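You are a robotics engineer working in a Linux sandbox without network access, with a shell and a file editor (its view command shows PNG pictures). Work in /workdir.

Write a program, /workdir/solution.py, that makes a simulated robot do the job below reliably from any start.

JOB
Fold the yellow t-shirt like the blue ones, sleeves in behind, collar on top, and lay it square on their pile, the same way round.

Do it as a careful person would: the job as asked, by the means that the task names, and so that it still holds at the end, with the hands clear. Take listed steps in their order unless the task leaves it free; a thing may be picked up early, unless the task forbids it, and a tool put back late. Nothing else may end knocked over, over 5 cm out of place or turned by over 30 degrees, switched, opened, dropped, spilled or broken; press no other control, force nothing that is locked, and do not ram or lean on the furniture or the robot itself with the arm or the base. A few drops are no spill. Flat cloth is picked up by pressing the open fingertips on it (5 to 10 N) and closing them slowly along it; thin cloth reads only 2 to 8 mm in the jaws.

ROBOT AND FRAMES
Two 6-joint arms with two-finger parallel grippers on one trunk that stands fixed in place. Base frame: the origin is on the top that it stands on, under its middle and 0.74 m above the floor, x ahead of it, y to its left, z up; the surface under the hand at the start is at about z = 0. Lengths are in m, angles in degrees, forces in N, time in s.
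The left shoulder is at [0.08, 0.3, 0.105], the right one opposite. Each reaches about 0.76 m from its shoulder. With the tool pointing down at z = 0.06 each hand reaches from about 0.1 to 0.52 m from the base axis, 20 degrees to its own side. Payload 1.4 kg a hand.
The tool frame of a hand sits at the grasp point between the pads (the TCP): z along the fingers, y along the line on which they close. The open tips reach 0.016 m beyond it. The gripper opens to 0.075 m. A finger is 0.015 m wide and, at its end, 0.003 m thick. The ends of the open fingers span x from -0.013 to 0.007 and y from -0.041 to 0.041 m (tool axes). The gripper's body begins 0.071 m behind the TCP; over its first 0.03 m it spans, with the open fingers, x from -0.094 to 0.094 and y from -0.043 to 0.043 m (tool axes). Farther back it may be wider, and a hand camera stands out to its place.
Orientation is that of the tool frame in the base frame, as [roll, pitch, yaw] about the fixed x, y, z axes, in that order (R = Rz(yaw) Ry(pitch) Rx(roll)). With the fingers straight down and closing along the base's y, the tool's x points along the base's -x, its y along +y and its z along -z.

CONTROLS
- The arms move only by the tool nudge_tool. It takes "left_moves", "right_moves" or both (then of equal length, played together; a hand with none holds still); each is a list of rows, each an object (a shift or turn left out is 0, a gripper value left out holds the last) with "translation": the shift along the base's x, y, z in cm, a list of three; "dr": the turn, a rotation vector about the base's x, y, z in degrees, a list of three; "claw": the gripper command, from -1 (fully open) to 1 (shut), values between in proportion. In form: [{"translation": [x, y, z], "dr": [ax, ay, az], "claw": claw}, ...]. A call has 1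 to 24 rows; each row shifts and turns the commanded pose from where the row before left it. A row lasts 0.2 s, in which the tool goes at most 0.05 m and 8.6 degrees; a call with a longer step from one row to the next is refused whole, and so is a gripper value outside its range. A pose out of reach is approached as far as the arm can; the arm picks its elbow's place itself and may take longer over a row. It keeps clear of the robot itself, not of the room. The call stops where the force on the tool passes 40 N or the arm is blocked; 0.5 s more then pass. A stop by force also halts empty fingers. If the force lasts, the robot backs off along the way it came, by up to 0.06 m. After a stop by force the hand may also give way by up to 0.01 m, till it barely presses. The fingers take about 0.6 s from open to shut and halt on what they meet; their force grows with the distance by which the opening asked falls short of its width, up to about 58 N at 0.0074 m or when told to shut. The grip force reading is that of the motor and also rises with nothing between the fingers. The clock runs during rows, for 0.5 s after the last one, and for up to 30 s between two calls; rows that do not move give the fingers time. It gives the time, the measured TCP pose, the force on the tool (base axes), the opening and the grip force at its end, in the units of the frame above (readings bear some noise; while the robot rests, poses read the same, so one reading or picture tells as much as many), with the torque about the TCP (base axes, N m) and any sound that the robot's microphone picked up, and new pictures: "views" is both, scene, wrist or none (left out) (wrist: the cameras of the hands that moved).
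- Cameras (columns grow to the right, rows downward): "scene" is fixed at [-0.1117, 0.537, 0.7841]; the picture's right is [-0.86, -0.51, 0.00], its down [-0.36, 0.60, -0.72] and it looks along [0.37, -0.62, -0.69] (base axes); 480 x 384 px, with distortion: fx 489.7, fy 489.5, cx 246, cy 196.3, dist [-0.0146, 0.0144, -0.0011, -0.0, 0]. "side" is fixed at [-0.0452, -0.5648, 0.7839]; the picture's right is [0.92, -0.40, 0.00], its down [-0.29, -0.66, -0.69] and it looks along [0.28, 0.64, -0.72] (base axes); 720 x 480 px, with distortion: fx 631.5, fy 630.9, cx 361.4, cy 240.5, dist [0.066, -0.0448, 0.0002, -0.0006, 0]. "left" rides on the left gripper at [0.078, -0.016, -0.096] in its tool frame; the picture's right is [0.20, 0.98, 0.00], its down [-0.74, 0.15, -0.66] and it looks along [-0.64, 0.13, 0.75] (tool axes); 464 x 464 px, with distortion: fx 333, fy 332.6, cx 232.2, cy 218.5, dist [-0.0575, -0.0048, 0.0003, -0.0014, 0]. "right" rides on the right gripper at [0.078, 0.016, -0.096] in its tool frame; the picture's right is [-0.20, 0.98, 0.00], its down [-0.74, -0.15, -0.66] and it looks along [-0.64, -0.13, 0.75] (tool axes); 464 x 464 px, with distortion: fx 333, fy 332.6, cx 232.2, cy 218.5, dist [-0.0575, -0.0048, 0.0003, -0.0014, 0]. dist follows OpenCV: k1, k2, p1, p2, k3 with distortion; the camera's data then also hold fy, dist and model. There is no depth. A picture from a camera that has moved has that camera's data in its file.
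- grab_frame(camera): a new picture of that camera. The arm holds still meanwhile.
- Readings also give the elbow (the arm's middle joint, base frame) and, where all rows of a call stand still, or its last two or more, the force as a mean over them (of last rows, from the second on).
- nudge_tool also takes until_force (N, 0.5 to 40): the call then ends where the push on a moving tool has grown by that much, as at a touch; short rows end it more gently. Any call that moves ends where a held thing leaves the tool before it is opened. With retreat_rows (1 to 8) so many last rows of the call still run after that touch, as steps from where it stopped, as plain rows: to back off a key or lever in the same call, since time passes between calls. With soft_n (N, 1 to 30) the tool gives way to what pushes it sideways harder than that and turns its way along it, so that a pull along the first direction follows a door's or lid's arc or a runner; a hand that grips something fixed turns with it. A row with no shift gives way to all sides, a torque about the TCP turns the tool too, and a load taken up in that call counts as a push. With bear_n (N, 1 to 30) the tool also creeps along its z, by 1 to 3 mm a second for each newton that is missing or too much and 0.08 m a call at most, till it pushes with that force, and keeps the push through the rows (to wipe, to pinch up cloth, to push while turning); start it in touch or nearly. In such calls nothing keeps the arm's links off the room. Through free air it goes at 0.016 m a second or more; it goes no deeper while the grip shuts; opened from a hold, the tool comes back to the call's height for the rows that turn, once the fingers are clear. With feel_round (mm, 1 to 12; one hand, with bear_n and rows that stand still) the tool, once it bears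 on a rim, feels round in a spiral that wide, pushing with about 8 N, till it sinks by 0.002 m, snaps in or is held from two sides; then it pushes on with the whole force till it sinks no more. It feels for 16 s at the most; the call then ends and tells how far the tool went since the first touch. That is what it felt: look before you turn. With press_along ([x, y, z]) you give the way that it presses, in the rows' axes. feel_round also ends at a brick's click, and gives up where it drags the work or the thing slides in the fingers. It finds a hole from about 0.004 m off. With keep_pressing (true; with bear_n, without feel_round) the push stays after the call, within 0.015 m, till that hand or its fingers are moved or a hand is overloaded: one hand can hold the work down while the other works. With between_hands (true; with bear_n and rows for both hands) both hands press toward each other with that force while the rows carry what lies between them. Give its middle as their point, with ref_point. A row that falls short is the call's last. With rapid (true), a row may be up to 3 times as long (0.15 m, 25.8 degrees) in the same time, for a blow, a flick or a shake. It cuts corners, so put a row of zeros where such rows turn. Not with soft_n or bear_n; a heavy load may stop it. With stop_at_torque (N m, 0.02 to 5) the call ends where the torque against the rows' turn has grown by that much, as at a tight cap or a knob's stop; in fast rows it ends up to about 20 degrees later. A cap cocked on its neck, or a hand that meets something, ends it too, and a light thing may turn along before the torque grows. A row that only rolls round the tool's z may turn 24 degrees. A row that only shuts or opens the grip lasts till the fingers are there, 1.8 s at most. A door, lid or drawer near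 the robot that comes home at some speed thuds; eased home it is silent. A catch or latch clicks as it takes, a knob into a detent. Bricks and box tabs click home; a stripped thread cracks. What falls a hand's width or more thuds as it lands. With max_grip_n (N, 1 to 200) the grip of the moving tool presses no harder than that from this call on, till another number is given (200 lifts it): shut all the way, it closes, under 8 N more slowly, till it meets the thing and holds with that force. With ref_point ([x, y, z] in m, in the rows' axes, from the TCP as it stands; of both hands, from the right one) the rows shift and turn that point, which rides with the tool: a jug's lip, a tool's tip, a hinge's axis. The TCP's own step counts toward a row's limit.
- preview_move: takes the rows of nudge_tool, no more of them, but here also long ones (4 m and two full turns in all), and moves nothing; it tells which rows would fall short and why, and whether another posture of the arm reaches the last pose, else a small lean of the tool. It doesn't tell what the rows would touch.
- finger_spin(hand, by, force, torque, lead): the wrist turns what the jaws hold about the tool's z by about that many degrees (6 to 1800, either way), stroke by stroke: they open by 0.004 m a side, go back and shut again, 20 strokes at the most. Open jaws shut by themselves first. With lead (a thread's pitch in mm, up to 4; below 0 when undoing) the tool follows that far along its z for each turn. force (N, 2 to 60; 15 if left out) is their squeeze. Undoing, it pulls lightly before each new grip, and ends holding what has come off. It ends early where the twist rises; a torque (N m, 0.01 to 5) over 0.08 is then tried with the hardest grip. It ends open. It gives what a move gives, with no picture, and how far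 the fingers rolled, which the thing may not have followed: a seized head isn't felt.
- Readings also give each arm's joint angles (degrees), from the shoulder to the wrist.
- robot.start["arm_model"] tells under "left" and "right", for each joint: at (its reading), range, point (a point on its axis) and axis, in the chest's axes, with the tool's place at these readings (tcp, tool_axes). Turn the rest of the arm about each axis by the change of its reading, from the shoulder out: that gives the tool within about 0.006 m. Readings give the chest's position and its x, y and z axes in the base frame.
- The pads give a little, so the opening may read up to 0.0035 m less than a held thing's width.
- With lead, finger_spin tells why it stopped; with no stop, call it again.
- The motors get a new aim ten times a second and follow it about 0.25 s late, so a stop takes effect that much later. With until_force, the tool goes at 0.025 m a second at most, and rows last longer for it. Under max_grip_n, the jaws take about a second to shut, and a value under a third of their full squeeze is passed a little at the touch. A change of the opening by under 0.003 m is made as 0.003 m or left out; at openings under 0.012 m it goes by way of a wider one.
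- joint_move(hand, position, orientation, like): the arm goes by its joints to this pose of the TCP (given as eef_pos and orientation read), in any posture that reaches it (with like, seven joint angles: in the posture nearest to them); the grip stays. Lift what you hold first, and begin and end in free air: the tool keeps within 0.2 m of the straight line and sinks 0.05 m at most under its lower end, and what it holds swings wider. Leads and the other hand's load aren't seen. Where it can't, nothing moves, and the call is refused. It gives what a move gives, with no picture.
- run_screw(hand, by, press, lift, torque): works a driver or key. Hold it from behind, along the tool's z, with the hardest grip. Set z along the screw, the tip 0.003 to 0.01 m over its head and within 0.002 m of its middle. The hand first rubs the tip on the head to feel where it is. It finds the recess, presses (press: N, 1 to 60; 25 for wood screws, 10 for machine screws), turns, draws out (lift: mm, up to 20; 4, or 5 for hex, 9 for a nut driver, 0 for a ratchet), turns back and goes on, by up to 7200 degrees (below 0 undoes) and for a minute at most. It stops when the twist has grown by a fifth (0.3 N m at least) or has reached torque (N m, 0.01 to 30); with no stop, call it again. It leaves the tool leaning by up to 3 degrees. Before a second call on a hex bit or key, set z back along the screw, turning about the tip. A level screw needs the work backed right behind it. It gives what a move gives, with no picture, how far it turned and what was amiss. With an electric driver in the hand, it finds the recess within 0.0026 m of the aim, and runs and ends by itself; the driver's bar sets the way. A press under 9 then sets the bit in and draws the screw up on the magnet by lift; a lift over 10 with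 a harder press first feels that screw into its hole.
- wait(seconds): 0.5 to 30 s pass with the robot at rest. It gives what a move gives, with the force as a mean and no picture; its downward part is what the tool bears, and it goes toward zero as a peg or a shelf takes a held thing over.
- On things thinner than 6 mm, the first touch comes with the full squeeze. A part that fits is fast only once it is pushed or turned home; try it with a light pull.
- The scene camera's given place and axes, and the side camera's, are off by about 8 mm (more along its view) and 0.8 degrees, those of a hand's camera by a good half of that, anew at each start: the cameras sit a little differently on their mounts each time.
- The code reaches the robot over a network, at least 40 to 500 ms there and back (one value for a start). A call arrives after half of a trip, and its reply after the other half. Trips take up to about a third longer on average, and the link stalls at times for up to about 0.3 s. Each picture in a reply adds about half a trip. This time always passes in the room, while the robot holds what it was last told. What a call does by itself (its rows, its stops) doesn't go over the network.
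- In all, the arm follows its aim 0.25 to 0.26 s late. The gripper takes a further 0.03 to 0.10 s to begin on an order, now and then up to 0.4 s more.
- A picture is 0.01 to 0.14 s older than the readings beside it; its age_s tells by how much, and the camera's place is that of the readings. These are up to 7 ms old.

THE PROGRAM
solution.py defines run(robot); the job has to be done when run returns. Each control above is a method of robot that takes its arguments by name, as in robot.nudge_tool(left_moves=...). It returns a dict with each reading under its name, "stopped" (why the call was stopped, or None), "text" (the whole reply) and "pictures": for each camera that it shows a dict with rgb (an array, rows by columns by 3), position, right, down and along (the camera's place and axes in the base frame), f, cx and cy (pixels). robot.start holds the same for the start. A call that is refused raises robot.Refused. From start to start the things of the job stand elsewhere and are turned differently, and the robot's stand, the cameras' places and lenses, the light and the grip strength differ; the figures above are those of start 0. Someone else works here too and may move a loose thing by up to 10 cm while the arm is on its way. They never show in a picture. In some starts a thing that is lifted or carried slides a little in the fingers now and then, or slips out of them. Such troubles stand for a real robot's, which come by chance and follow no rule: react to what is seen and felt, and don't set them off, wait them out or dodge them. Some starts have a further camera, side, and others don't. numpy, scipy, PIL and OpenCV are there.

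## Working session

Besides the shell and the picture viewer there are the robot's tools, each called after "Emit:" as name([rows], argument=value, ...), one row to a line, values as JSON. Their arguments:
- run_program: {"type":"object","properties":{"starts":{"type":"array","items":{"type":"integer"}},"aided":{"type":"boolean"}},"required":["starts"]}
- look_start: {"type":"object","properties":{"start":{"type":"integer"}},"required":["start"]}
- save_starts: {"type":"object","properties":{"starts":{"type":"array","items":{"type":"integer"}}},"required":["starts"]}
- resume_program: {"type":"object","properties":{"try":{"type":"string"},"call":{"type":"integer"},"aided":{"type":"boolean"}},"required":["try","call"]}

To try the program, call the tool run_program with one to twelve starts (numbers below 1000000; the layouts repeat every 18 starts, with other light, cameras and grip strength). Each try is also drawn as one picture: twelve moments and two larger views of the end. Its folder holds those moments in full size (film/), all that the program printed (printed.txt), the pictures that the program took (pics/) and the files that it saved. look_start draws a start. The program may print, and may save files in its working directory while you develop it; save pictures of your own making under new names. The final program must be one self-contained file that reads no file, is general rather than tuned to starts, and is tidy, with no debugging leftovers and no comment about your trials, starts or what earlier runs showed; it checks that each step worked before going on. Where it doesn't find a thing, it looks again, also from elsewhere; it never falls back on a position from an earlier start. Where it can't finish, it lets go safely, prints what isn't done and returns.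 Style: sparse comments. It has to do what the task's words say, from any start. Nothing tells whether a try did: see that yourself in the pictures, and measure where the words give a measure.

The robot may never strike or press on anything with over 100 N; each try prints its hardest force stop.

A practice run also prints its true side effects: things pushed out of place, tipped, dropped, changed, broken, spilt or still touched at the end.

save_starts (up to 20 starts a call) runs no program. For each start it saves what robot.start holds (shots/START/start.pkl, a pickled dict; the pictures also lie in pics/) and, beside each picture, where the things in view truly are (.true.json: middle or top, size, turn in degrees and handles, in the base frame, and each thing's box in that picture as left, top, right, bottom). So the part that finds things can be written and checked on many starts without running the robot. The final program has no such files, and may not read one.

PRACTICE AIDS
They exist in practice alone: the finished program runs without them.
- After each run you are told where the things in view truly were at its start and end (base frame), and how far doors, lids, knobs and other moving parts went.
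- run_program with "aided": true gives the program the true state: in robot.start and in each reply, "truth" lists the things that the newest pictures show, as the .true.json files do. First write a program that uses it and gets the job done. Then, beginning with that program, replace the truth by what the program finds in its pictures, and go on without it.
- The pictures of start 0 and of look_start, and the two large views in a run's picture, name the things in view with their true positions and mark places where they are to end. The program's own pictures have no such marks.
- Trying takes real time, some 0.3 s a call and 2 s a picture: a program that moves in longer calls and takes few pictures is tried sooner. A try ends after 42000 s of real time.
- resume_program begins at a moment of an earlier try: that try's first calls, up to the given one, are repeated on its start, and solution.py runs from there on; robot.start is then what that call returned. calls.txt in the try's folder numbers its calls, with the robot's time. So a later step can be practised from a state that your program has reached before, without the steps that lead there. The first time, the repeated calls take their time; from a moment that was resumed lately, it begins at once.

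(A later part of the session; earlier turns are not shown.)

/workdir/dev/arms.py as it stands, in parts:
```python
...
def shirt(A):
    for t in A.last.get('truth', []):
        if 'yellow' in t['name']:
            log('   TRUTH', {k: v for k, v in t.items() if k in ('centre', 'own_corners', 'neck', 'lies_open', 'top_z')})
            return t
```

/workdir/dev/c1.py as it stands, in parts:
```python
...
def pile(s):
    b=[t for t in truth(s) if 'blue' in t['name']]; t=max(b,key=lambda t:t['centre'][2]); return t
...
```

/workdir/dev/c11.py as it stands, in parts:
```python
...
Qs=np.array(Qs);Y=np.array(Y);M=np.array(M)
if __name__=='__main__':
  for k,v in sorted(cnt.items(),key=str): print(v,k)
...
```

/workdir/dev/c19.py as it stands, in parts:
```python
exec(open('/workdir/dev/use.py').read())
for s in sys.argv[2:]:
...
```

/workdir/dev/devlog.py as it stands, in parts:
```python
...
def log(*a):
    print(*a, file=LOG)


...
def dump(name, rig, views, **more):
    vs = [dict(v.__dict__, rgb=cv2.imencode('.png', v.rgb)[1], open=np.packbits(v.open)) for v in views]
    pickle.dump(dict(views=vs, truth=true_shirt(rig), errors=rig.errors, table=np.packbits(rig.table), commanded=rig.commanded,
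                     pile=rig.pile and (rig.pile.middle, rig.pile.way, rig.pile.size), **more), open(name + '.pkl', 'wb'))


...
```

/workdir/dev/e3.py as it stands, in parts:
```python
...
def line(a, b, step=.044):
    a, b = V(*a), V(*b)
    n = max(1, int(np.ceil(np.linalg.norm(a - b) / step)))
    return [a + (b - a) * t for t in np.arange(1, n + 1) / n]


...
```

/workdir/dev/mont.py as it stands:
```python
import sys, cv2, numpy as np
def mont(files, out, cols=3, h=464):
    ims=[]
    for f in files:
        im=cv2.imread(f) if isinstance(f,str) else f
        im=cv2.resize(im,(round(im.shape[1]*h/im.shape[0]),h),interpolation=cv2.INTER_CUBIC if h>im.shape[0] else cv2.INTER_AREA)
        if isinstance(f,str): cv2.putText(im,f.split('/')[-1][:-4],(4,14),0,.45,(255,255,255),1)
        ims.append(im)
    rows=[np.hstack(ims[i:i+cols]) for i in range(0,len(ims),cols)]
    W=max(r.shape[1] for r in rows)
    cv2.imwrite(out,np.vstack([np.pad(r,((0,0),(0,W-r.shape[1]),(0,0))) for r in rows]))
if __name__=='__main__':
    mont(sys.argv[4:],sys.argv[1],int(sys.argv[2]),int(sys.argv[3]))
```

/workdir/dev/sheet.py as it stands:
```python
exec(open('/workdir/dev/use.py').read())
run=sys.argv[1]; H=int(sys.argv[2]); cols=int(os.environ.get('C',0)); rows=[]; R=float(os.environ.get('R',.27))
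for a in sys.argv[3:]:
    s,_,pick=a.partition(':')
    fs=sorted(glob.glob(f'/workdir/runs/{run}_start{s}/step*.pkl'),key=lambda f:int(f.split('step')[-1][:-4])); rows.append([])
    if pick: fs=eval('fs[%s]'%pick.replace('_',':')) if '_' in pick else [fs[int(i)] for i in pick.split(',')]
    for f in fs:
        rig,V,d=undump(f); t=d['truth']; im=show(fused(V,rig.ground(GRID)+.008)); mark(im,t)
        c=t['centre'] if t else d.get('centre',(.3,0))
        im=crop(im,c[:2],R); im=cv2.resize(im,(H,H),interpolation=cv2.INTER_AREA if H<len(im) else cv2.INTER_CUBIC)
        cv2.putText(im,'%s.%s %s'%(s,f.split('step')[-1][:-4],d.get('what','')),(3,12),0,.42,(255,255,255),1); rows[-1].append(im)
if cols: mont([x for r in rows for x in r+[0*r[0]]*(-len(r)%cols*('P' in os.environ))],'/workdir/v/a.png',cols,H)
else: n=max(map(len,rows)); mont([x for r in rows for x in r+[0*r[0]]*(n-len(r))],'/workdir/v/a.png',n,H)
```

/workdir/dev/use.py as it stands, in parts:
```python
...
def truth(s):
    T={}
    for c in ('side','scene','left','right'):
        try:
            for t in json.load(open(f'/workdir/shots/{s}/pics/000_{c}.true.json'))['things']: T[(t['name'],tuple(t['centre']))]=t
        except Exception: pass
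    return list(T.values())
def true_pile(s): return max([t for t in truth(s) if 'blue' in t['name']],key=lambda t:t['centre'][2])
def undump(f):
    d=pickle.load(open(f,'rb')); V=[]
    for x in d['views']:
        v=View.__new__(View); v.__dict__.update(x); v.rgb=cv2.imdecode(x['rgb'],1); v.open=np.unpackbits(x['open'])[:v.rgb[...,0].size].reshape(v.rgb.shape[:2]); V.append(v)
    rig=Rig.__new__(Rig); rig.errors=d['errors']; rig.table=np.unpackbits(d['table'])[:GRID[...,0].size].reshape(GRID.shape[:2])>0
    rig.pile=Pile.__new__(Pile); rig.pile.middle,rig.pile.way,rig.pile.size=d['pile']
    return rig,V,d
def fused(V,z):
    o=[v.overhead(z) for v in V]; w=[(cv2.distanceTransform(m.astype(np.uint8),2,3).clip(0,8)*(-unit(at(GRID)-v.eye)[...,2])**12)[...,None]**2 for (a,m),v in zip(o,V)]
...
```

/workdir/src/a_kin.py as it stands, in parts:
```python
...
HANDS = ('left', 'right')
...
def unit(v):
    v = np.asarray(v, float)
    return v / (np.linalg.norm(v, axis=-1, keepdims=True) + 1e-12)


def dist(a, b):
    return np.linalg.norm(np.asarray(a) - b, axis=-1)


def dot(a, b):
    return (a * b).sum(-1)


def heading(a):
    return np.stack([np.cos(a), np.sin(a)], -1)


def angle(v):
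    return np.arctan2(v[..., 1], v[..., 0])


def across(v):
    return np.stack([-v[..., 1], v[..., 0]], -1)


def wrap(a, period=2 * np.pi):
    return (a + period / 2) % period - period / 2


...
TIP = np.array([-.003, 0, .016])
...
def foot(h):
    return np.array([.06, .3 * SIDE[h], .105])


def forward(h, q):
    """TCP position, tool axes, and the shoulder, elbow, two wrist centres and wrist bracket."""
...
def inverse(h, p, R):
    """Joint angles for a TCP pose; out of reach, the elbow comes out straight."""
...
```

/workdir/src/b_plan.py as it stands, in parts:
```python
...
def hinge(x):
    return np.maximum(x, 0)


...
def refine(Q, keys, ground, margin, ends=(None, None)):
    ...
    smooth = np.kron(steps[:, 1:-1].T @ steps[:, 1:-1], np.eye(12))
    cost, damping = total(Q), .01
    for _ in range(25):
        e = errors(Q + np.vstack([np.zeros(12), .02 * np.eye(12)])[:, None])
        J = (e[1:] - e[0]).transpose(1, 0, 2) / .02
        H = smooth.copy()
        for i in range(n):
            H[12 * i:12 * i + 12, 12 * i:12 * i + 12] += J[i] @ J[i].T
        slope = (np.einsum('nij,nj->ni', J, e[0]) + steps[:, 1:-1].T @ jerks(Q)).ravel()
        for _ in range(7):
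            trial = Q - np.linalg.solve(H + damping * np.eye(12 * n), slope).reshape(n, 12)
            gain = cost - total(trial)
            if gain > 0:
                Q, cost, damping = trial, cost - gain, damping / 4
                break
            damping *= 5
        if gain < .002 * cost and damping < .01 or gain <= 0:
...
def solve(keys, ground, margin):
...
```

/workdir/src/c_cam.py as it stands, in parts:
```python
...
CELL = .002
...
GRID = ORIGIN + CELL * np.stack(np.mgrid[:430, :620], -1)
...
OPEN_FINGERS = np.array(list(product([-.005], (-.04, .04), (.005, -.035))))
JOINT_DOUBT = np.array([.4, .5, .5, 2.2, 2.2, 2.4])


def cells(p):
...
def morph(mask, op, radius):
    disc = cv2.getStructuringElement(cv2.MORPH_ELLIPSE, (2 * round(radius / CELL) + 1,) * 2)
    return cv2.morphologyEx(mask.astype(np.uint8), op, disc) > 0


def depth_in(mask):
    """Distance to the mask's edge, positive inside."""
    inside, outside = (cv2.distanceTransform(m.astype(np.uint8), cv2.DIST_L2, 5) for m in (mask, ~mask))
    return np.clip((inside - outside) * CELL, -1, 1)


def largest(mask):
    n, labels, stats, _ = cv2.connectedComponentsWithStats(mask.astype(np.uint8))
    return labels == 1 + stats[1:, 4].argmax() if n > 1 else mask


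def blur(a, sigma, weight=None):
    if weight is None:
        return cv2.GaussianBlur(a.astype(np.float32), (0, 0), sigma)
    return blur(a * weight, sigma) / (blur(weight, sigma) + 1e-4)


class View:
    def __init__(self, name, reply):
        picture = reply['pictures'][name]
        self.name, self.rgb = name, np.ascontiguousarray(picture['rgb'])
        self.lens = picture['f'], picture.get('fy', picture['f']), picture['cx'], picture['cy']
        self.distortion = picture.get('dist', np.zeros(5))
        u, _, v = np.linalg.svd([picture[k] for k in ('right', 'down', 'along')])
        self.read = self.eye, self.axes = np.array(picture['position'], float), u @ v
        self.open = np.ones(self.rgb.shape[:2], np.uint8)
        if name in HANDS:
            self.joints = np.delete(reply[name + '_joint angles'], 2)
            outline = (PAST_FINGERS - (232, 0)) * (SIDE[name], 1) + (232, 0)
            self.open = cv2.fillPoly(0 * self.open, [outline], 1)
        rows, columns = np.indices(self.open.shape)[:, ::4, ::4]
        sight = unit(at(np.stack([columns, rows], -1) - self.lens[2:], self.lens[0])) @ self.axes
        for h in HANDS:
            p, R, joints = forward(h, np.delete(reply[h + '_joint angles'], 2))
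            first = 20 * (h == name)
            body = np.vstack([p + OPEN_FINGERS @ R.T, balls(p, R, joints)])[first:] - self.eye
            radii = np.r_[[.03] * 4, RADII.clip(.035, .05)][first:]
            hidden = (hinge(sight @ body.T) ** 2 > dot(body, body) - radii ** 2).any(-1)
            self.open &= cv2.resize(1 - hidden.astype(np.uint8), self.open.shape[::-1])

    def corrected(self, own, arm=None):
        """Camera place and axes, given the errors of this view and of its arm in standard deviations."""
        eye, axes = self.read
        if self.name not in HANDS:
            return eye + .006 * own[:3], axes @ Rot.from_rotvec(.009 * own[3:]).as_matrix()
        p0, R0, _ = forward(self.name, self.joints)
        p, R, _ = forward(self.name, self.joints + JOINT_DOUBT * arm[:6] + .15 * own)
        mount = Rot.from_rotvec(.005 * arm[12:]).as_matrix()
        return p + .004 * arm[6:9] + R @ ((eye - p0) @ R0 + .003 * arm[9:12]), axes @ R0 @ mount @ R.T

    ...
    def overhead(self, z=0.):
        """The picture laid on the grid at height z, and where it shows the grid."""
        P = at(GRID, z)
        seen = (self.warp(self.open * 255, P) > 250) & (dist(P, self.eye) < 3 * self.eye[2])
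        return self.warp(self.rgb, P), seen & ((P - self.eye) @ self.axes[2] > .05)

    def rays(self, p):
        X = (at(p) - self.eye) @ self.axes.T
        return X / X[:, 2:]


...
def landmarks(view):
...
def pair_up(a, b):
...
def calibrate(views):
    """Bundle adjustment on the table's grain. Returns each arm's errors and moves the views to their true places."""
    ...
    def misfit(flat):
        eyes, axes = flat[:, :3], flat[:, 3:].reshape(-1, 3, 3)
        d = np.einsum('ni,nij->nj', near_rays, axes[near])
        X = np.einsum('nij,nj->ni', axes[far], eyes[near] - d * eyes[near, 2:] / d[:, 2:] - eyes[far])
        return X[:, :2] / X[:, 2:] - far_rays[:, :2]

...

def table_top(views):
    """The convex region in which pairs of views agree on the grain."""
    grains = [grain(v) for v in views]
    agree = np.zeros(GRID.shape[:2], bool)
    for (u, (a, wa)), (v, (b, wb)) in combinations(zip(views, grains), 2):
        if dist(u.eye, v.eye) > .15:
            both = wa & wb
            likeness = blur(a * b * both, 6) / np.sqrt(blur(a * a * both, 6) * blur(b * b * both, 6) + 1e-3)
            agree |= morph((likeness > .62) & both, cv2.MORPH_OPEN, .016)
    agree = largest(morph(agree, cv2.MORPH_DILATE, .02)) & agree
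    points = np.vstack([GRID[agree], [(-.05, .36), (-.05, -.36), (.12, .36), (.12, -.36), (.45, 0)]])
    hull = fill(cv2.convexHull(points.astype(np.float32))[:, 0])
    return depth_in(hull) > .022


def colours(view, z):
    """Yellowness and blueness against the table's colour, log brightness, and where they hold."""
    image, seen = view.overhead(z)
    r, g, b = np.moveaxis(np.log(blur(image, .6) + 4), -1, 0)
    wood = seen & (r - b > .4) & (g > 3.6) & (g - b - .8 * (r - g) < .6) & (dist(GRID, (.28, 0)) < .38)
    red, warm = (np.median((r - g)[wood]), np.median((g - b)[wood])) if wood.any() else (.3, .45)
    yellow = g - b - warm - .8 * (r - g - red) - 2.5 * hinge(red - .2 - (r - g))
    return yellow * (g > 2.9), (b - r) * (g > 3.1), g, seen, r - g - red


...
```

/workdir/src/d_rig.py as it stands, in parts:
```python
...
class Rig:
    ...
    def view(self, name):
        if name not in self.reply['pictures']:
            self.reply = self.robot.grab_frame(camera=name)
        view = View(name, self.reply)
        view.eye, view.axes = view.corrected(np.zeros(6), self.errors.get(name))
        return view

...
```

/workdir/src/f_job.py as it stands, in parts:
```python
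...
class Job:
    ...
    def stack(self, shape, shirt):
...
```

View /workdir/v/a.png

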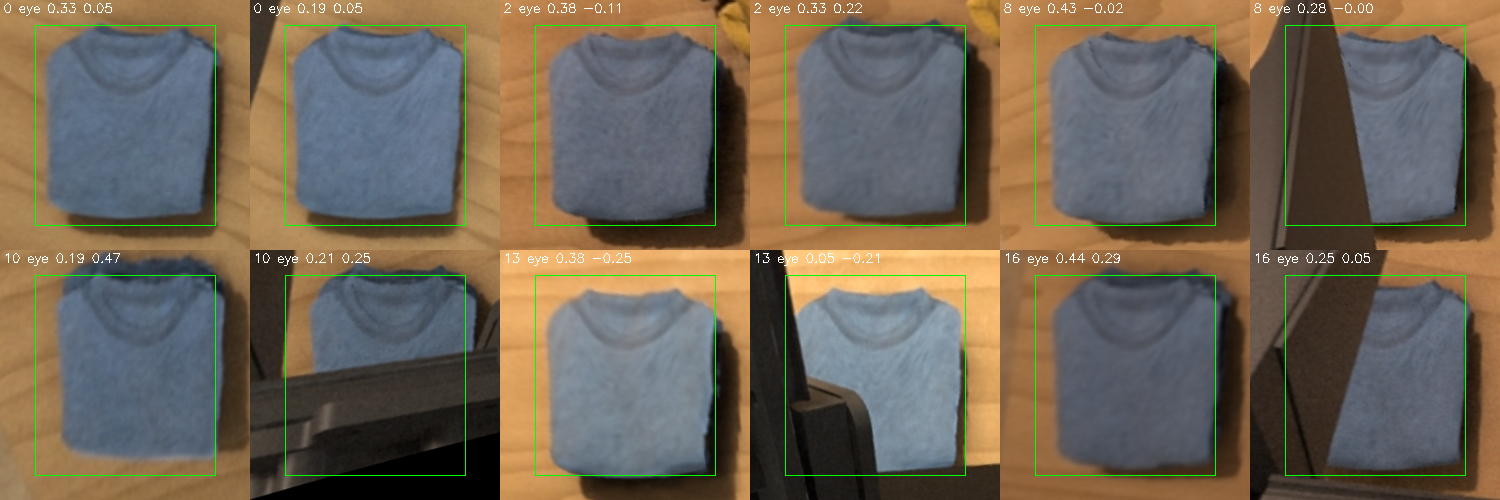

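```bash
cd /workdir; cat > dev/c21.py <<'E'
exec(open('/workdir/dev/use.py').read())
for s in sys.argv[2:]:
    V=[]
    for f in sorted(glob.glob(f'/workdir/runs/{sys.argv[1]}_start{s}/step*.pkl'),key=lambda f:int(f.split('step')[-1][:-4]))[:9]:
        rig,W,d=undump(f)
        for k,v in enumerate(W): v.k=k
        V+=W
    L=[landmarks(v) for v in V]; rng=np.random.default_rng(0); links=[]
    for i,j in combinations(range(len(V)),2):
        if rng.random()<.4:
            p=pair_up(L[i],L[j])
            if p is not None and len(p[0])>25: p=[x[::2] for x in p]; links.append((np.full(len(p[0]),i),np.full(len(p[0]),j),V[i].rays(p[0]),V[j].rays(p[1])))
    for v in V: v.rgb=v.open=None
    pickle.dump(([v.__dict__ for v in V],links,rig.errors),open(f'/tmp/ba{s}.pkl','wb')); print(s,len(V),len(links))
E
export OMP_NUM_THREADS=1 OPENBLAS_NUM_THREADS=1; (python3 dev/c21.py 011 136 16 107 49 122 57 & python3 dev/c21.py 011 77 24 134 119 66 90; wait)
cat > dev/c22.py <<'E'
exec(open('/workdir/dev/use.py').read())
def torques(h,q):
    def energy(q):
        p,R,J=forward(h,q); sh,el,wr,pa,_=np.moveaxis(J,-2,0)
        return 9.8*(1.2*(sh+el)[...,2]/2+1.0*(el+wr)[...,2]/2+.45*(wr+pa)[...,2]/2+.4*pa[...,2]+.7*(p+R@np.array([-.025,0,-.105]))[...,2]+.12*(p+R@np.array([.07,0,-.105]))[...,2])
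    return -(energy(q+.01*np.eye(6))-energy(q))/np.radians(.01)
def load(s):
    D,links,err=pickle.load(open(f'/tmp/ba{s}.pkl','rb')); V=[]
    for x in D: v=View.__new__(View); v.__dict__.update(x); V.append(v)
    return V,links,err
if __name__=='__main__':
  for s in sys.argv[1:]:
    V,links,err=load(s); near,far,nr,fr=map(np.concatenate,zip(*links)); n=len(V); SD=4.
    def poses(x,only=None,base=None):
        arms=dict(zip(HANDS,x[:30].reshape(2,15))); out=np.zeros((n,12)) if base is None else base.copy()
        for i in range(n) if only is None else [only]:
            e,a=V[i].corrected(SD*x[30+6*i:36+6*i],arms[V[i].name]); out[i]=np.r_[e,a.ravel()]
        return out
    def misfit(flat):
        eyes,axes=flat[:,:3],flat[:,3:].reshape(-1,3,3); d=np.einsum('ni,nij->nj',nr,axes[near])
        X=np.einsum('nij,nj->ni',axes[far],eyes[near]-d*eyes[near,2:]/d[:,2:]-eyes[far]); return X[:,:2]/X[:,2:]-fr[:,:2]
    x=np.r_[err['left'],err['right'],np.zeros(6*n)]
    for i,sp in enumerate((.03,.01,.005,.003,.003,.003,.003)):
        b=poses(x); e=misfit(b)
        if i in(0,3): J=np.stack([(misfit(poses(x+d,None if k<30 else (k-30)//6,b))-e).ravel() for k,d in enumerate(.01*np.eye(len(x)))],-1)/.01
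        w=np.repeat(1/(sp**2+(e**2).sum(1)/2),2); x=x-np.linalg.solve((J.T*w)@J+np.eye(len(x)),(J.T*w)@e.ravel()+x)
    own=x[30:].reshape(-1,6)*SD*.15
    print(s,'res px',np.median(dist(misfit(poses(x)),0)*333).round(2),'own sd',own.std(0).round(2),'shift',((x[:30].reshape(2,15)-[err['left'],err['right']])[:,:6]*JOINT_DOUBT).ravel().round(1))
    pickle.dump([(s,v.name,v.k,v.joints,o,torques(v.name,v.joints)) for v,o in zip(V,own)],open(f'/tmp/own{s}.pkl','wb'))
E
(python3 dev/c22.py 136 16 107 49 122 57 & python3 dev/c22.py 77 24 134 119 66 90; wait)
cat > dev/c23.py <<'E'
exec(open('/workdir/dev/use.py').read())
A=[r for f in glob.glob('/tmp/own*.pkl') for r in pickle.load(open(f,'rb'))]
im=np.full((520,1500,3),255,np.uint8); O=np.array([r[4] for r in A]); T=np.array([r[5] for r in A]); Q=np.array([r[3] for r in A])
for row,X in enumerate((T,Q)):
  for j in range(6):
    x=X[:,j]; lo,hi=x.min(),x.max()+1e-6
    cv2.line(im,(250*j,130+260*row),(250*j+240,130+260*row),(200,200,200)); cv2.putText(im,'%d: %.2f..%.2f'%(j,lo,hi),(250*j+5,14+260*row),0,.45,(0,0,0))
    for r,a,b in zip(A,x,O[:,j]): cv2.circle(im,(int(250*j+10+220*(a-lo)/(hi-lo)),int(130+260*row-60*np.clip(b,-2,2))),1,(0,0,255) if r[1]=='left' else (255,0,0),-1)
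cv2.imwrite('/workdir/v/a.png',im)
E
python3 dev/c23.py
```

```text
136 36 162
16 34 110
107 36 144
49 36 211
122 36 175
57 36 159
77 38 76
24 36 92
134 36 122
119 32 100
66 36 135
90 36 143
77 res px 1.04 own sd [0.19 0.28 0.15 0.14 0.14 0.21] shift [-0.5  0.5  0.5 -0.8 -0.5 -0.6  0.1  0.6  0.5 -0.8  0.  -0.4]
24 res px 0.92 own sd [0.16 0.26 0.16 0.15 0.23 0.17] shift [ 0.1 -0.4  0.1  0.5  0.3 -0.   0.1 -0.4  0.2 -0.5  0.2  0.1]
134 res px 0.71 own sd [0.31 0.49 0.2  0.25 0.19 0.33] shift [ 0.1  0.   0.2 -0.   0.7 -0.3 -0.  -0.3  0.3  0.   0.6 -0. ]
119 res px 0.96 own sd [0.28 0.52 0.23 0.23 0.25 0.26] shift [ 0.1 -0.7  0.1  0.4 -0.3 -0.6 -0.   0.3  0.3 -0.7  0.7  0.1]
66 res px 0.89 own sd [0.21 0.25 0.21 0.17 0.16 0.21] shift [ 0.4  0.1  0.1 -0.1 -0.1 -0.9  0.   0.2  0.4 -0.5  0.3  0.2]
90 res px 0.74 own sd [0.37 0.22 0.2  0.19 0.2  0.28] shift [ 0.2 -0.1  0.  -0.5 -0.4  0.4 -0.2 -0.4  0.7 -0.3  0.5 -0. ]
136 res px 0.69 own sd [0.13 0.24 0.14 0.15 0.16 0.13] shift [-0.7  0.3  0.1  0.5  0.6 -0.9 -0.1 -0.5 -0.1  0.3 -0.4 -0.3]
16 res px 0.88 own sd [0.14 0.25 0.18 0.13 0.16 0.13] shift [-0.2 -0.5 -0.3  0.7  0.1 -0.2 -0.1  0.2  0.2 -0.4  0.  -0.2]
107 res px 0.86 own sd [0.46 0.28 0.24 0.35 0.34 0.54] shift [ 0.4 -0.1  0.2 -0.1 -0.3  0.9  0.4  0.1  0.4 -0.8  0.5 -0.1]
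49 res px 0.5 own sd [0.17 0.29 0.18 0.15 0.2  0.21] shift [-0.2 -0.3  0.3 -0.2  0.6 -0.2 -0.  -0.4  0.   0.1  0.1 -0.1]
122 res px 0.64 own sd [0.18 0.25 0.15 0.14 0.2  0.19] shift [-0.5 -0.1  0.6 -0.1 -0.2 -0.8 -0.2  0.2  0.2  0.3 -0.  -0.6]
57 res px 0.9 own sd [0.83 0.35 0.23 0.49 0.28 0.71] shift [ 0.2 -0.2  0.2 -0.   0.1  0.7  0.2  0.1  0.8 -1.1  0.2  0.3]
```

View /workdir/v/a.png

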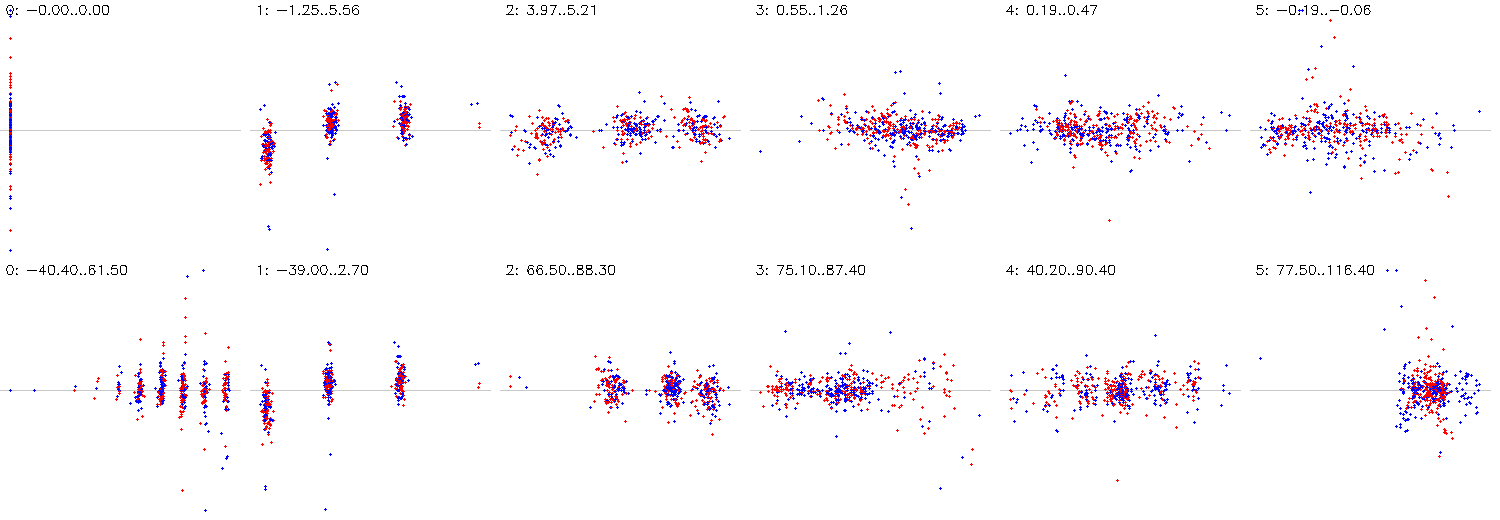

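```bash
cd /workdir; ls runs/012_start3/pics | tr '\n' ' '; cat dev/ld.py; python3 - <<'E'
s=open('/workdir/src/c_cam.py').read()
s=s.replace('''JOINT_DOUBT = np.array([.4, .5, .5, 2.2, 2.2, 2.4])
''','''JOINT_DOUBT = np.array([.4, .5, .5, 2.2, 2.2, 2.4])
PLAY = np.array([.3, .2, .2, .25, .25, .25])
''')
s=s.replace('''        p, R, _ = forward(self.name, self.joints + JOINT_DOUBT * arm[:6] + .15 * own)
''','''        p, R, _ = forward(self.name, self.joints + JOINT_DOUBT * arm[:6] + PLAY * own + backlash(self.name, self.joints))
''')
s=s.replace('''class View:
''','''def backlash(h, q):
    """The shoulder falls back through its play when the arm's weight lies behind it."""
    p, _, joints = forward(h, q)
    weight = dot(np.array([1.1, .7, .9, 0.2]) @ (np.vstack([joints[1:4], p]) - joints[0]), unit(joints[0] - foot(h)))
    return np.array([0, -.55 * (weight < 0), 0, 0, 0, 0])


class View:
''')
s=s.replace('''def table_top(views):''','''def register(view, marks, arm):
    """Moves a hand camera's view onto the known grain of the table. Returns its joints' play, or None."""
    pair = pair_up(landmarks(view), marks)
    if pair is None:
        return None
    rays = view.rays(pair[0])

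    def errors(own):
        view.eye, view.axes = view.corrected(own, arm)
        e = (view.rays(pair[1]) - rays)[:, :2].ravel() / .004
        return np.r_[np.arcsinh(e), own]

    own = least_squares(errors, np.zeros(6), diff_step=None, max_nfev=15).x
    errors(own)
    return PLAY * own


def table_top(views):''')
open('/workdir/src/c_cam.py','w').write(s)
E
cat > dev/c24.py <<'E'
exec(open('/workdir/dev/use.py').read())
from ld import load
def views_of(d,n,start):
    rep=dict(pictures={})
    for h in HANDS:
        c=load(f'{d}/pics/{n}_{h}.png'); rep['pictures'][h]=c; v0=View(h,start); p0,R0,_=forward(h,v0.joints)
        u,_,w=np.linalg.svd([c[k] for k in('right','down','along')]); R=(u@w).T@v0.axes@R0; p=np.array(c['position'])-R@((v0.eye-p0)@R0)
        rep[h+'_joint angles']=np.insert(inverse(h,p,R),2,0)
    return [View(h,rep) for h in HANDS]
if __name__=='__main__':
  for s in sys.argv[1:]:
    d=glob.glob(f'/workdir/runs/01[23]_start{s}')[0]; start=pickle.load(open(f'/workdir/shots/{s}/start.pkl','rb'))
    ns=sorted({os.path.basename(f)[:3] for f in glob.glob(d+'/pics/*_left.png')}-{'000'}); V=[views_of(d,n,start) for n in ns]
    views=[View(n,start) for n in start['pictures']]; above=V[0]+V[1]; err=calibrate(views+V[2]+V[3]+above)
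    marks=[np.concatenate(x) for x in zip(*map(landmarks,above))]; out=[]
    for v in sum(V[-4:],[]):
        v.eye,v.axes=v.corrected(np.zeros(6),err[v.name]); q=v.joints+JOINT_DOUBT*err[v.name][:6]; own=register(v,marks,err[v.name])
        if own is not None:
            a,b=(forward(v.name,x) for x in(q,q+own)); out.append(1000*(b[0]-a[0]+(b[1]-a[1])@TIP))
    print(s,len(out),np.array(out)[:,:2].round(0).astype(int).tolist())
E
export OMP_NUM_THREADS=1 OPENBLAS_NUM_THREADS=1; time (python3 dev/c24.py 0 1 2 3 4 5 6 7 8 & python3 dev/c24.py 9 10 11 12 13 14 15 16 17; wait)
```

```text
000_left.json 000_left.png 000_right.json 000_right.png 000_scene.json 000_scene.png 000_side.json 000_side.png 001_left.json 001_left.png 001_right.json 001_right.png 002_left.json 002_left.png 002_right.json 002_right.png 004_left.json 004_left.png 004_right.json 004_right.png 006_left.json 006_left.png 006_right.json 006_right.png 007_left.json 007_left.png 007_right.json 007_right.png 013_left.json 013_left.png 013_right.json 013_right.png 020_left.json 020_left.png 020_right.json 020_right.png 026_left.json 026_left.png 026_right.json 026_right.png import sys, json, glob, os
sys.path.insert(0,'/workdir/dev')
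import cv2, numpy as np
from mont import mont
def load(f):
    c=json.load(open(f[:-4]+'.json'))
    c={k:(np.array(v) if isinstance(v,list) else v) for k,v in c.items()}
    c['rgb']=cv2.imread(f)[...,::-1].copy()
    return c
0 3 [[0, 1], [0, -2], [1, -1]]
1 5 [[1, 0], [1, 1], [0, -1], [1, 1], [0, -1]]
2 2 [[1, 0], [1, 1]]
3 3 [[1, -2], [0, -1], [1, -1]]
4 3 [[1, -2], [2, -1], [2, -2]]
5 3 [[4, -5], [1, 2], [4, 6]]
6 2 [[0, -6], [4, -3]]
7 2 [[0, 2], [-2, 2]]
8 3 [[1, 1], [1, 0], [0, -1]]
9 3 [[2, -1], [2, 3], [0, 2]]
10 2 [[1, -2], [-1, 1]]
11 4 [[-1, 4], [1, 3], [0, 4], [0, -2]]
12 3 [[1, -1], [1, 0], [1, -2]]
13 5 [[-1, -4], [1, 1], [0, -1], [-3, 1], [0, 0]]
14 5 [[0, -2], [2, 3], [0, -2], [1, -2], [3, 6]]
15 1 [[-2, 1]]
16 3 [[-1, 4], [2, 0], [-1, -1]]
17 3 [[-4, 0], [3, -1], [0, -2]]
real	0m53.287s
user	1m42.725s
sys	0m1.087s
```

```bash
cd /workdir; C=7 R=.26 python3 dev/sheet.py 011 220 107:1_13 57:4,5 90:2,3,5,6,7,9,10; grep -h "op 0.00.*op 0.00" runs/011_start{49,119,122,57,24}/log.txt | awk '{print $3,$4,$5,$6,$7,$8,$9,$10,$11,$12,$13,$14,$15,$16,$17,$18,$19,$20,$21,$22,$23,$24,$25,$26}' | grep -v "0.0[0-9][0-9]*\] F" | cut -c1-150 | head -24
```

```text
t=122.3 n=24 l [0.228 0.046 0.251] F[0 2 0] op 0.0022 60 r [ 0.434 -0.124 0.232] F[4 3 3] op 0.0022 60 
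t=72.1 n=24 l [0.483 0.077 0.304] F[-8 2 -7] op 0.0022 58 r [ 0.205 -0.211 0.319] F[ 1 -1 -3] op 0.0022 59
t=106.8 n=24 l [ 0.468 -0.027 0.329] F[-5 4 -6] op 0.0034 59 r [ 0.231 -0.17 0.357] F[ 1 -1 2] op 0.0028
t=123.4 n=24 l [0.402 0.114 0.325] F[ 5 -1 5] op 0.0022 44 r [ 0.4 -0.15 0.323] F[4 2 5] op 0.0029 54
t=159.8 n=24 l [0.299 0.11 0.236] F[ 3 -2 3] op 0.0029 54 r [ 0.302 -0.156 0.245] F[3 1 3] op 0.0020 54
t=250.7 n=24 l [0.377 0.155 0.295] F[ 3 -2 4] op 0.0022 54 r [ 0.375 -0.122 0.296] F[4 1 4] op 0.0023 54
t=123.7 n=24 l [0.494 0.124 0.295] F[ 3 -2 4] op 0.0023 53 r [ 0.262 -0.156 0.301] F[ 0 -1 -1] op 0.0020
t=219.6 n=24 l [0.484 0.2 0.155] F[ 3 -1 2] op 0.0013 54 r [ 0.177 -0.016 0.162] F[0 0 1] op 0.0033 8
t=247.3 n=24 l [0.469 0.298 0.276] F[ 2 -1 2] op 0.0030 12 r [0.392 0.028 0.274] F[6 4 5] op 0.0017 53 
t=279.6 n=24 l [0.416 0.312 0.227] F[ 4 -3 4] op 0.0020 53 r [0.343 0.055 0.234] F[-2 -1 -4] op 0.0020 53 
t=316.8 n=24 l [0.523 0.268 0.32 ] F[ 0 -2 2] op 0.0043 8 r [0.449 0.02 0.319] F[2 2 0] op 0.0026 53
t=130.8 n=24 l [0.504 0.119 0.338] F[ 4 -4 5] op 0.0021 52 r [ 0.338 -0.1 0.338] F[ 4 -1 4] op 0.0018
t=220.4 n=24 l [0.523 0.098 0.365] F[ 4 -3 3] op 0.0021 52 r [ 0.35 -0.119 0.359] F[ 0 0 -3] op 0.0009
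t=336.1 n=24 l [0.507 0.12 0.338] F[-1 1 -2] op 0.0030 8 r [ 0.332 -0.099 0.336] F[4 1 5] op 0.0027 52 
```

View /workdir/v/a.png

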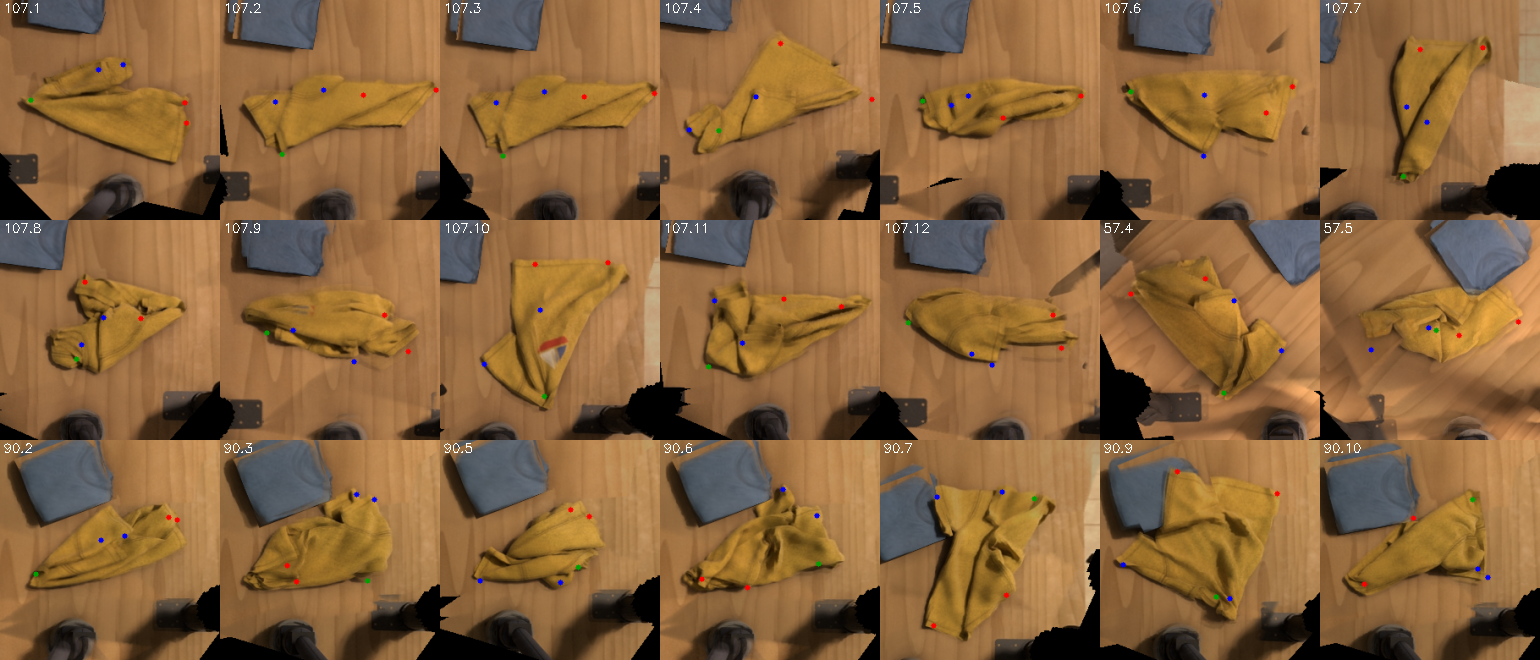

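```bash
cd /workdir; sed -n '/^NOTE 2/,/^NOTE 6/p' runs/011_start49/log.txt | grep -v "^LIE\|^ *\[" | cut -c1-46 | head -44 | paste - - ; grep -h -o "stopped in.*\|blocked.*" runs/011_*/log.txt | sed 's/[0-9.]\+/N/g' | cut -c1-150 | sort | uniq -c | sort -rn; for s in 136 16 107 49 122 57 77 24 134 119 66 90; do echo -n "$s: "; grep -o "op 0.00[1-9][0-9] [0-9]*" runs/011_start$s/log.txt | awk '{printf "%s ",$3}'; echo; done | cut -c1-200
```

```text
NOTE 2 views 4 hidden 0 cpu 13 (0.49, 0.044)	TIPS length 0.397
LAY span 0.389 cost 1.6	handle {'left': (array([ 0.164, -0.014]), 11.0
   905 + 26s t=89.5 n=22 l [ 0.168 -0.019  0.0	   931 +159s t=92.7 n=12 l [ 0.169 -0.018  0.0
  1090 +179s t=98.4 n=24 l [ 0.082 -0.122  0.0	  1269 + 63s t=100.9 n=9 l [ 0.034 -0.149  0.1
  1332 + 14s t=105.8 n=20 l [0.148 0.114 0.438	  1347 +  6s t=107.8 n=4 l [0.215 0.025 0.377]
NOTE 3 views 4 hidden 0 cpu 16 (0.61, 0.03)	SIDE LAY cost 3.8 span 0.273 face 0 [ 0.18 -0.
handle {'left': (array([0.248, 0.046]), -95.0)	  1361 +  8s t=113.6 n=14 l [0.241 0.026 0.054
  1369 + 66s t=116.7 n=12 l [0.242 0.028 0.035	  1435 +133s t=122.3 n=24 l [0.228 0.046 0.251
  1568 +111s t=127.1 n=20 l [ 0.013 -0.148  0.	  1680 + 13s t=131.7 n=18 l [0.123 0.101 0.417
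  1693 +  6s t=133.7 n=4 l [0.198 0.017 0.387]	NOTE 4 views 4 hidden 0 cpu 18 (0.97, 0.022)
FOLD SIDE -1 [array([-0.126, -0.007]), array([	handle {'left': (array([ 0.062, -0.14 ]), 23.0
  1704 + 12s t=139.9 n=20 l [ 0.059 -0.137  0.	  1716 + 68s t=142.9 n=12 l [ 0.063 -0.139  0.
  1784 +160s t=148.5 n=24 l [0.28  0.018 0.053	  1944 +  7s t=149.6 n=2 l [0.285 0.029 0.114]
  1951 + 12s t=153.8 n=16 l [0.136 0.108 0.425	  1964 +  6s t=155.8 n=4 l [0.169 0.001 0.373]
NOTE 5 views 4 hidden 0 cpu 21 (0.72, 0.026)	FOLD SIDE 1 [array([ 0.124, -0.003]), array([0
handle {'left': (array([0.436, 0.058]), -146.0	  1973 + 13s t=161.9 n=22 l [0.426 0.046 0.052
  1986 + 64s t=165.0 n=12 l [0.426 0.048 0.027	  2050 +118s t=170.5 n=23 l [ 0.179 -0.063  0.
  2168 + 12s t=175.4 n=19 l [0.136 0.105 0.426	  2181 +  7s t=177.5 n=4 l [0.164 0.    0.376]
NOTE 6 views 4 hidden 0 cpu 22 (0.52, 0.027)	
      5 stopped in row N (left hand): the arm was blocked (arm near the robot's body); the commanded pose is now the measured one
      1 stopped in row N (right hand): the arm was blocked (arm near the robot's body); the commanded pose is now the measured one
      1 stopped in row N (left hand): the held thing left the tool; the commanded pose is now the measured one
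      1 stopped in row N (left hand): the arm was blocked (hand on the robot's body); the commanded pose is now the measured one
136: 53 53 46 46 23 56 56 56 56 56 56 56 56 42 56 42 56 56 56 56 56 56 9 56 8 53 53 50 56 50 56 56 48 56 47 56 54 56 54 56 54 
16: 42 42 51 58 52 58 48 47 48 46 43 11 49 51 58 29 28 
107: 12 11 50 50 50 50 50 50 50 13 13 50 50 50 50 50 50 5 6 15 14 50 50 50 50 11 11 50 50 
49: 60 60 60 60 11 44 11 44 60 60 60 60 59 60 37 26 60 60 59 
122: 6 54 54 54 54 53 54 53 45 54 44 54 54 54 54 54 54 54 54 54 54 54 54 54 54 54 8 54 54 54 
57: 53 53 53 53 53 53 53 53 53 53 12 12 53 11 54 8 11 53 12 53 53 53 53 53 9 53 8 53 9 6 53 53 
77: 56 56 56 56 56 53 56 53 57 57 56 56 56 56 56 56 56 56 51 51 
24: 51 52 10 9 13 52 14 52 52 52 52 52 52 52 52 52 52 52 52 52 52 52 52 52 52 9 52 8 52 
134: 60 60 60 60 51 54 51 54 60 60 56 60 55 54 60 
119: 59 58 58 59 58 59 59 27 59 26 59 59 9 59 59 59 60 59 
66: 51 51 6 6 50 14 51 13 51 51 51 51 51 52 52 51 51 51 51 51 6 8 12 51 51 13 
90: 7 6 58 58 58 7 8 16 15 41 58 58 58 58 57 58 6 9 8 58 58 59 58 58 58 
```

```bash
cd /workdir; cp -r src /workdir/dev/src011; python3 - <<'E'
s=open('/workdir/src/c_cam.py').read()
a=s.index('def register(view'); b=s.index('def table_top')
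s=s[:a]+'''def register(view, marks, arm):
    """Takes up the play of the joints by fitting a hand camera's view to the known grain of the table."""
    pair = pair_up(landmarks(view), marks)
    if pair is None:
        return
    rays = view.rays(pair[0])

    def errors(own):
        view.eye, view.axes = view.corrected(own, arm)
        return np.r_[np.arcsinh((view.rays(pair[1]) - rays)[:, :2].ravel() / .004), own]

    errors(least_squares(errors, np.zeros(6), max_nfev=15).x)


'''+s[b:]
s=s.replace('''        p, R, _ = forward(self.name, self.joints + JOINT_DOUBT * arm[:6] + PLAY * own + backlash(self.name, self.joints))
''','''        p, R, _ = forward(self.name, self.joints + JOINT_DOUBT * arm[:6] + PLAY * own + self.backlash)
''').replace('''            outline = (PAST''','''            self.backlash = backlash(name, self.joints)
            outline = (PAST''')
s=s.replace("np.array([1.1, .7, .9, 0.2])","np.array([1.1, .7, .9, .2])")
a=s.index('def colours(')
s=s[:a]+'''class Colours:
    """Yellowness, blueness, redness and brightness of a view laid on the grid, set against the table's colour."""

    def __init__(self, view, z):
        image, seen = view.overhead(z)
        r, g, b = np.moveaxis(np.log(blur(image, .6) + 4), -1, 0)
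        glare = image[..., 0] > 250
        wood = seen & ~glare & (r - b > .4) & (g > 3.6) & (g - b - .8 * (r - g) < .6) & (dist(GRID, (.28, 0)) < .38)
        red, warm = (np.median((r - g)[wood]), np.median((g - b)[wood])) if wood.any() else (.3, .45)
        self.red = np.where(glare, hinge(r - g - red), r - g - red)
        self.yellow = (g - b - warm - .8 * self.red - 2.5 * hinge(-.2 - self.red)) * (g > 2.9)
        self.blue, self.light, self.seen = (b - r) * (g > 3.1), g, seen & (image[..., 1] < 250)


def clutter(views):
    """Where things lie that are neither table nor t-shirt."""
    maps = [Colours(v, .015) for v in views]
    odd = sum((abs(m.red) > .17) & (m.yellow < .2) & (m.blue < 0) & m.seen for m in maps)
    odd = (odd > .7 * sum(m.seen for m in maps)) & (odd > 1)
    return morph(morph(odd, cv2.MORPH_CLOSE, .008), cv2.MORPH_OPEN, .018)


class Frame:
    """Axes on the table; also takes arrays of them."""

    def __init__(self, origin, u, v):
        self.origin, self.u, self.v = origin, u, v

    def __call__(self, p):
        return self.origin + self.direction(p)

    def __getitem__(self, i):
        return Frame(self.origin[i], self.u[i], self.v[i])

    def direction(self, d):
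        return d[0] * self.u + d[1] * self.v

    def own(self, p):
        return (p - self.origin) @ np.array([self.u, self.v]).T


def upright(origin, v):
    return Frame(origin, -across(v), v)


def fit_box(points, way):
    """Middle, direction (the one nearest to `way`) and size of the tightest rectangle round nearly all points."""
    turns = heading(angle(way) + np.radians(np.arange(-45, 45, .5)))
    spans = np.array([np.percentile(points @ t.T, (2, 98), axis=0) for t in (across(turns), turns)])
    sizes = (spans[:, 1] - spans[:, 0]) / .96
    best = sizes.prod(0).argmin()
    return spans[..., best].mean(1) @ [across(turns[best]), turns[best]], turns[best], sizes[:, best]


class Pile:
    """The blue pile: middle, direction of the collar, and size across and along that."""
    HEIGHT = .04

    def __init__(self, views, table, way=None):
        levels = [[Colours(v, z) for v in views] for z in (.008, .034)]
        seen = [sum(m.seen for m in maps) for maps in levels]
        blue = [sum((m.blue > .03) & m.seen for m in maps) > .6 * n for maps, n in zip(levels, seen)]
        self.mask = largest(morph(blue[0] & blue[1] & morph(table, cv2.MORPH_DILATE, .05), cv2.MORPH_OPEN, .006))
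        self.whole = self.mask.sum() * CELL ** 2 > .021 and seen[1][morph(self.mask, cv2.MORPH_DILATE, .012)].min() > 0
        if self.whole:
            self.middle, self.way, self.size = fit_box(GRID[self.mask], np.array([1., 0]) if way is None else way)
            if way is None:
                self.middle, self.way, self.size = fit_box(GRID[self.mask], self.collar_way(levels[1]))

    def collar_way(self, tops):
        seams = sum(abs(blur(m.light, .8) - blur(m.light, 2.5)) * m.seen for m in tops)
        seams /= sum(m.seen for m in tops) + .01
        inner = depth_in(self.mask) > .014
        ways = self.way, -self.way, across(self.way), -across(self.way)
        return max(ways, key=lambda d: seams[inner & (dist(GRID, self.middle + .075 * d) < .05)].mean())

    def outside(self, p):
        d = p[..., :2] - self.middle
        return np.maximum(abs(d @ across(self.way)) - self.size[0] / 2, abs(d @ self.way) - self.size[1] / 2)
'''
open('/workdir/src/c_cam.py','w').write(s)
s=open('/workdir/dev/use.py').read()
s=s.replace("V.append(v)\n","V.append(v)\n        if v.name in HANDS: v.backlash=backlash(v.name,v.joints)\n")
s=s.replace("rig.pile.size=d['pile']\n","rig.pile.size=d['pile']\n    rig.clutter=np.unpackbits(d['clutter'])[:rig.table.size].reshape(rig.table.shape)>0 if 'clutter' in d else rig.table&False\n")
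open('/workdir/dev/use.py','w').write(s)
E
cat > dev/c25.py <<'E'
__name__='x'
exec(open('/workdir/dev/c24.py').read())
E=[]
for s in sys.argv[1:]:
    d=glob.glob(f'/workdir/runs/01[23]_start{s}')[0]; start=pickle.load(open(f'/workdir/shots/{s}/start.pkl','rb'))
    ns=sorted({os.path.basename(f)[:3] for f in glob.glob(d+'/pics/*_left.png')}-{'000'}); V=[views_of(d,n,start) for n in ns]
    views=[View(n,start) for n in start['pictures']]; above=V[0]+V[1]; err=calibrate(views+V[2]+V[3]+above)
    rig,_,_=undump(d+'/step0.pkl'); p=Pile(above,rig.table); T=[t for t in truth(s) if 'blue' in t['name']]; t=true_pile(s)
    if not p.whole: print(s,'not whole'); continue
    print(s,(1000*(p.middle-t['centre'][:2])).round(),np.degrees(wrap(angle(p.way)-np.radians(t['yaw']+90))).round(1),p.size)
E
export OMP_NUM_THREADS=1 OPENBLAS_NUM_THREADS=1; (python3 dev/c25.py 0 1 2 3 4 5 6 7 8 & python3 dev/c25.py 9 10 11 12 13 14 15 16 17; wait) | paste - - -
```

```text
0 [2. 2.] -5.5 [0.149 0.18 ]	1 not whole	2 [-2. -1.] -2.0 [0.145 0.178]
3 [13. -2.] -2.5 [0.146 0.174]	4 [6. 0.] -2.0 [0.144 0.174]	5 [-6.  5.] -2.0 [0.149 0.177]
6 [ 7. -3.] -0.5 [0.14  0.178]	7 [-7. 11.] -3.0 [0.146 0.175]	8 [-0.  5.] -2.5 [0.146 0.175]
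9 [ 4. -5.] -3.0 [0.148 0.176]	10 [-14.   2.] -3.0 [0.153 0.178]	11 [-5.  2.] -3.0 [0.147 0.174]
12 [ 4. -4.] -2.0 [0.15  0.176]	13 [-6. -1.] -2.0 [0.146 0.173]	14 not whole
15 [-1. 10.] -2.0 [0.143 0.176]	16 [-4.  3.] -1.5 [0.146 0.178]	17 [ 6. -4.] -3.0 [0.147 0.177]
```

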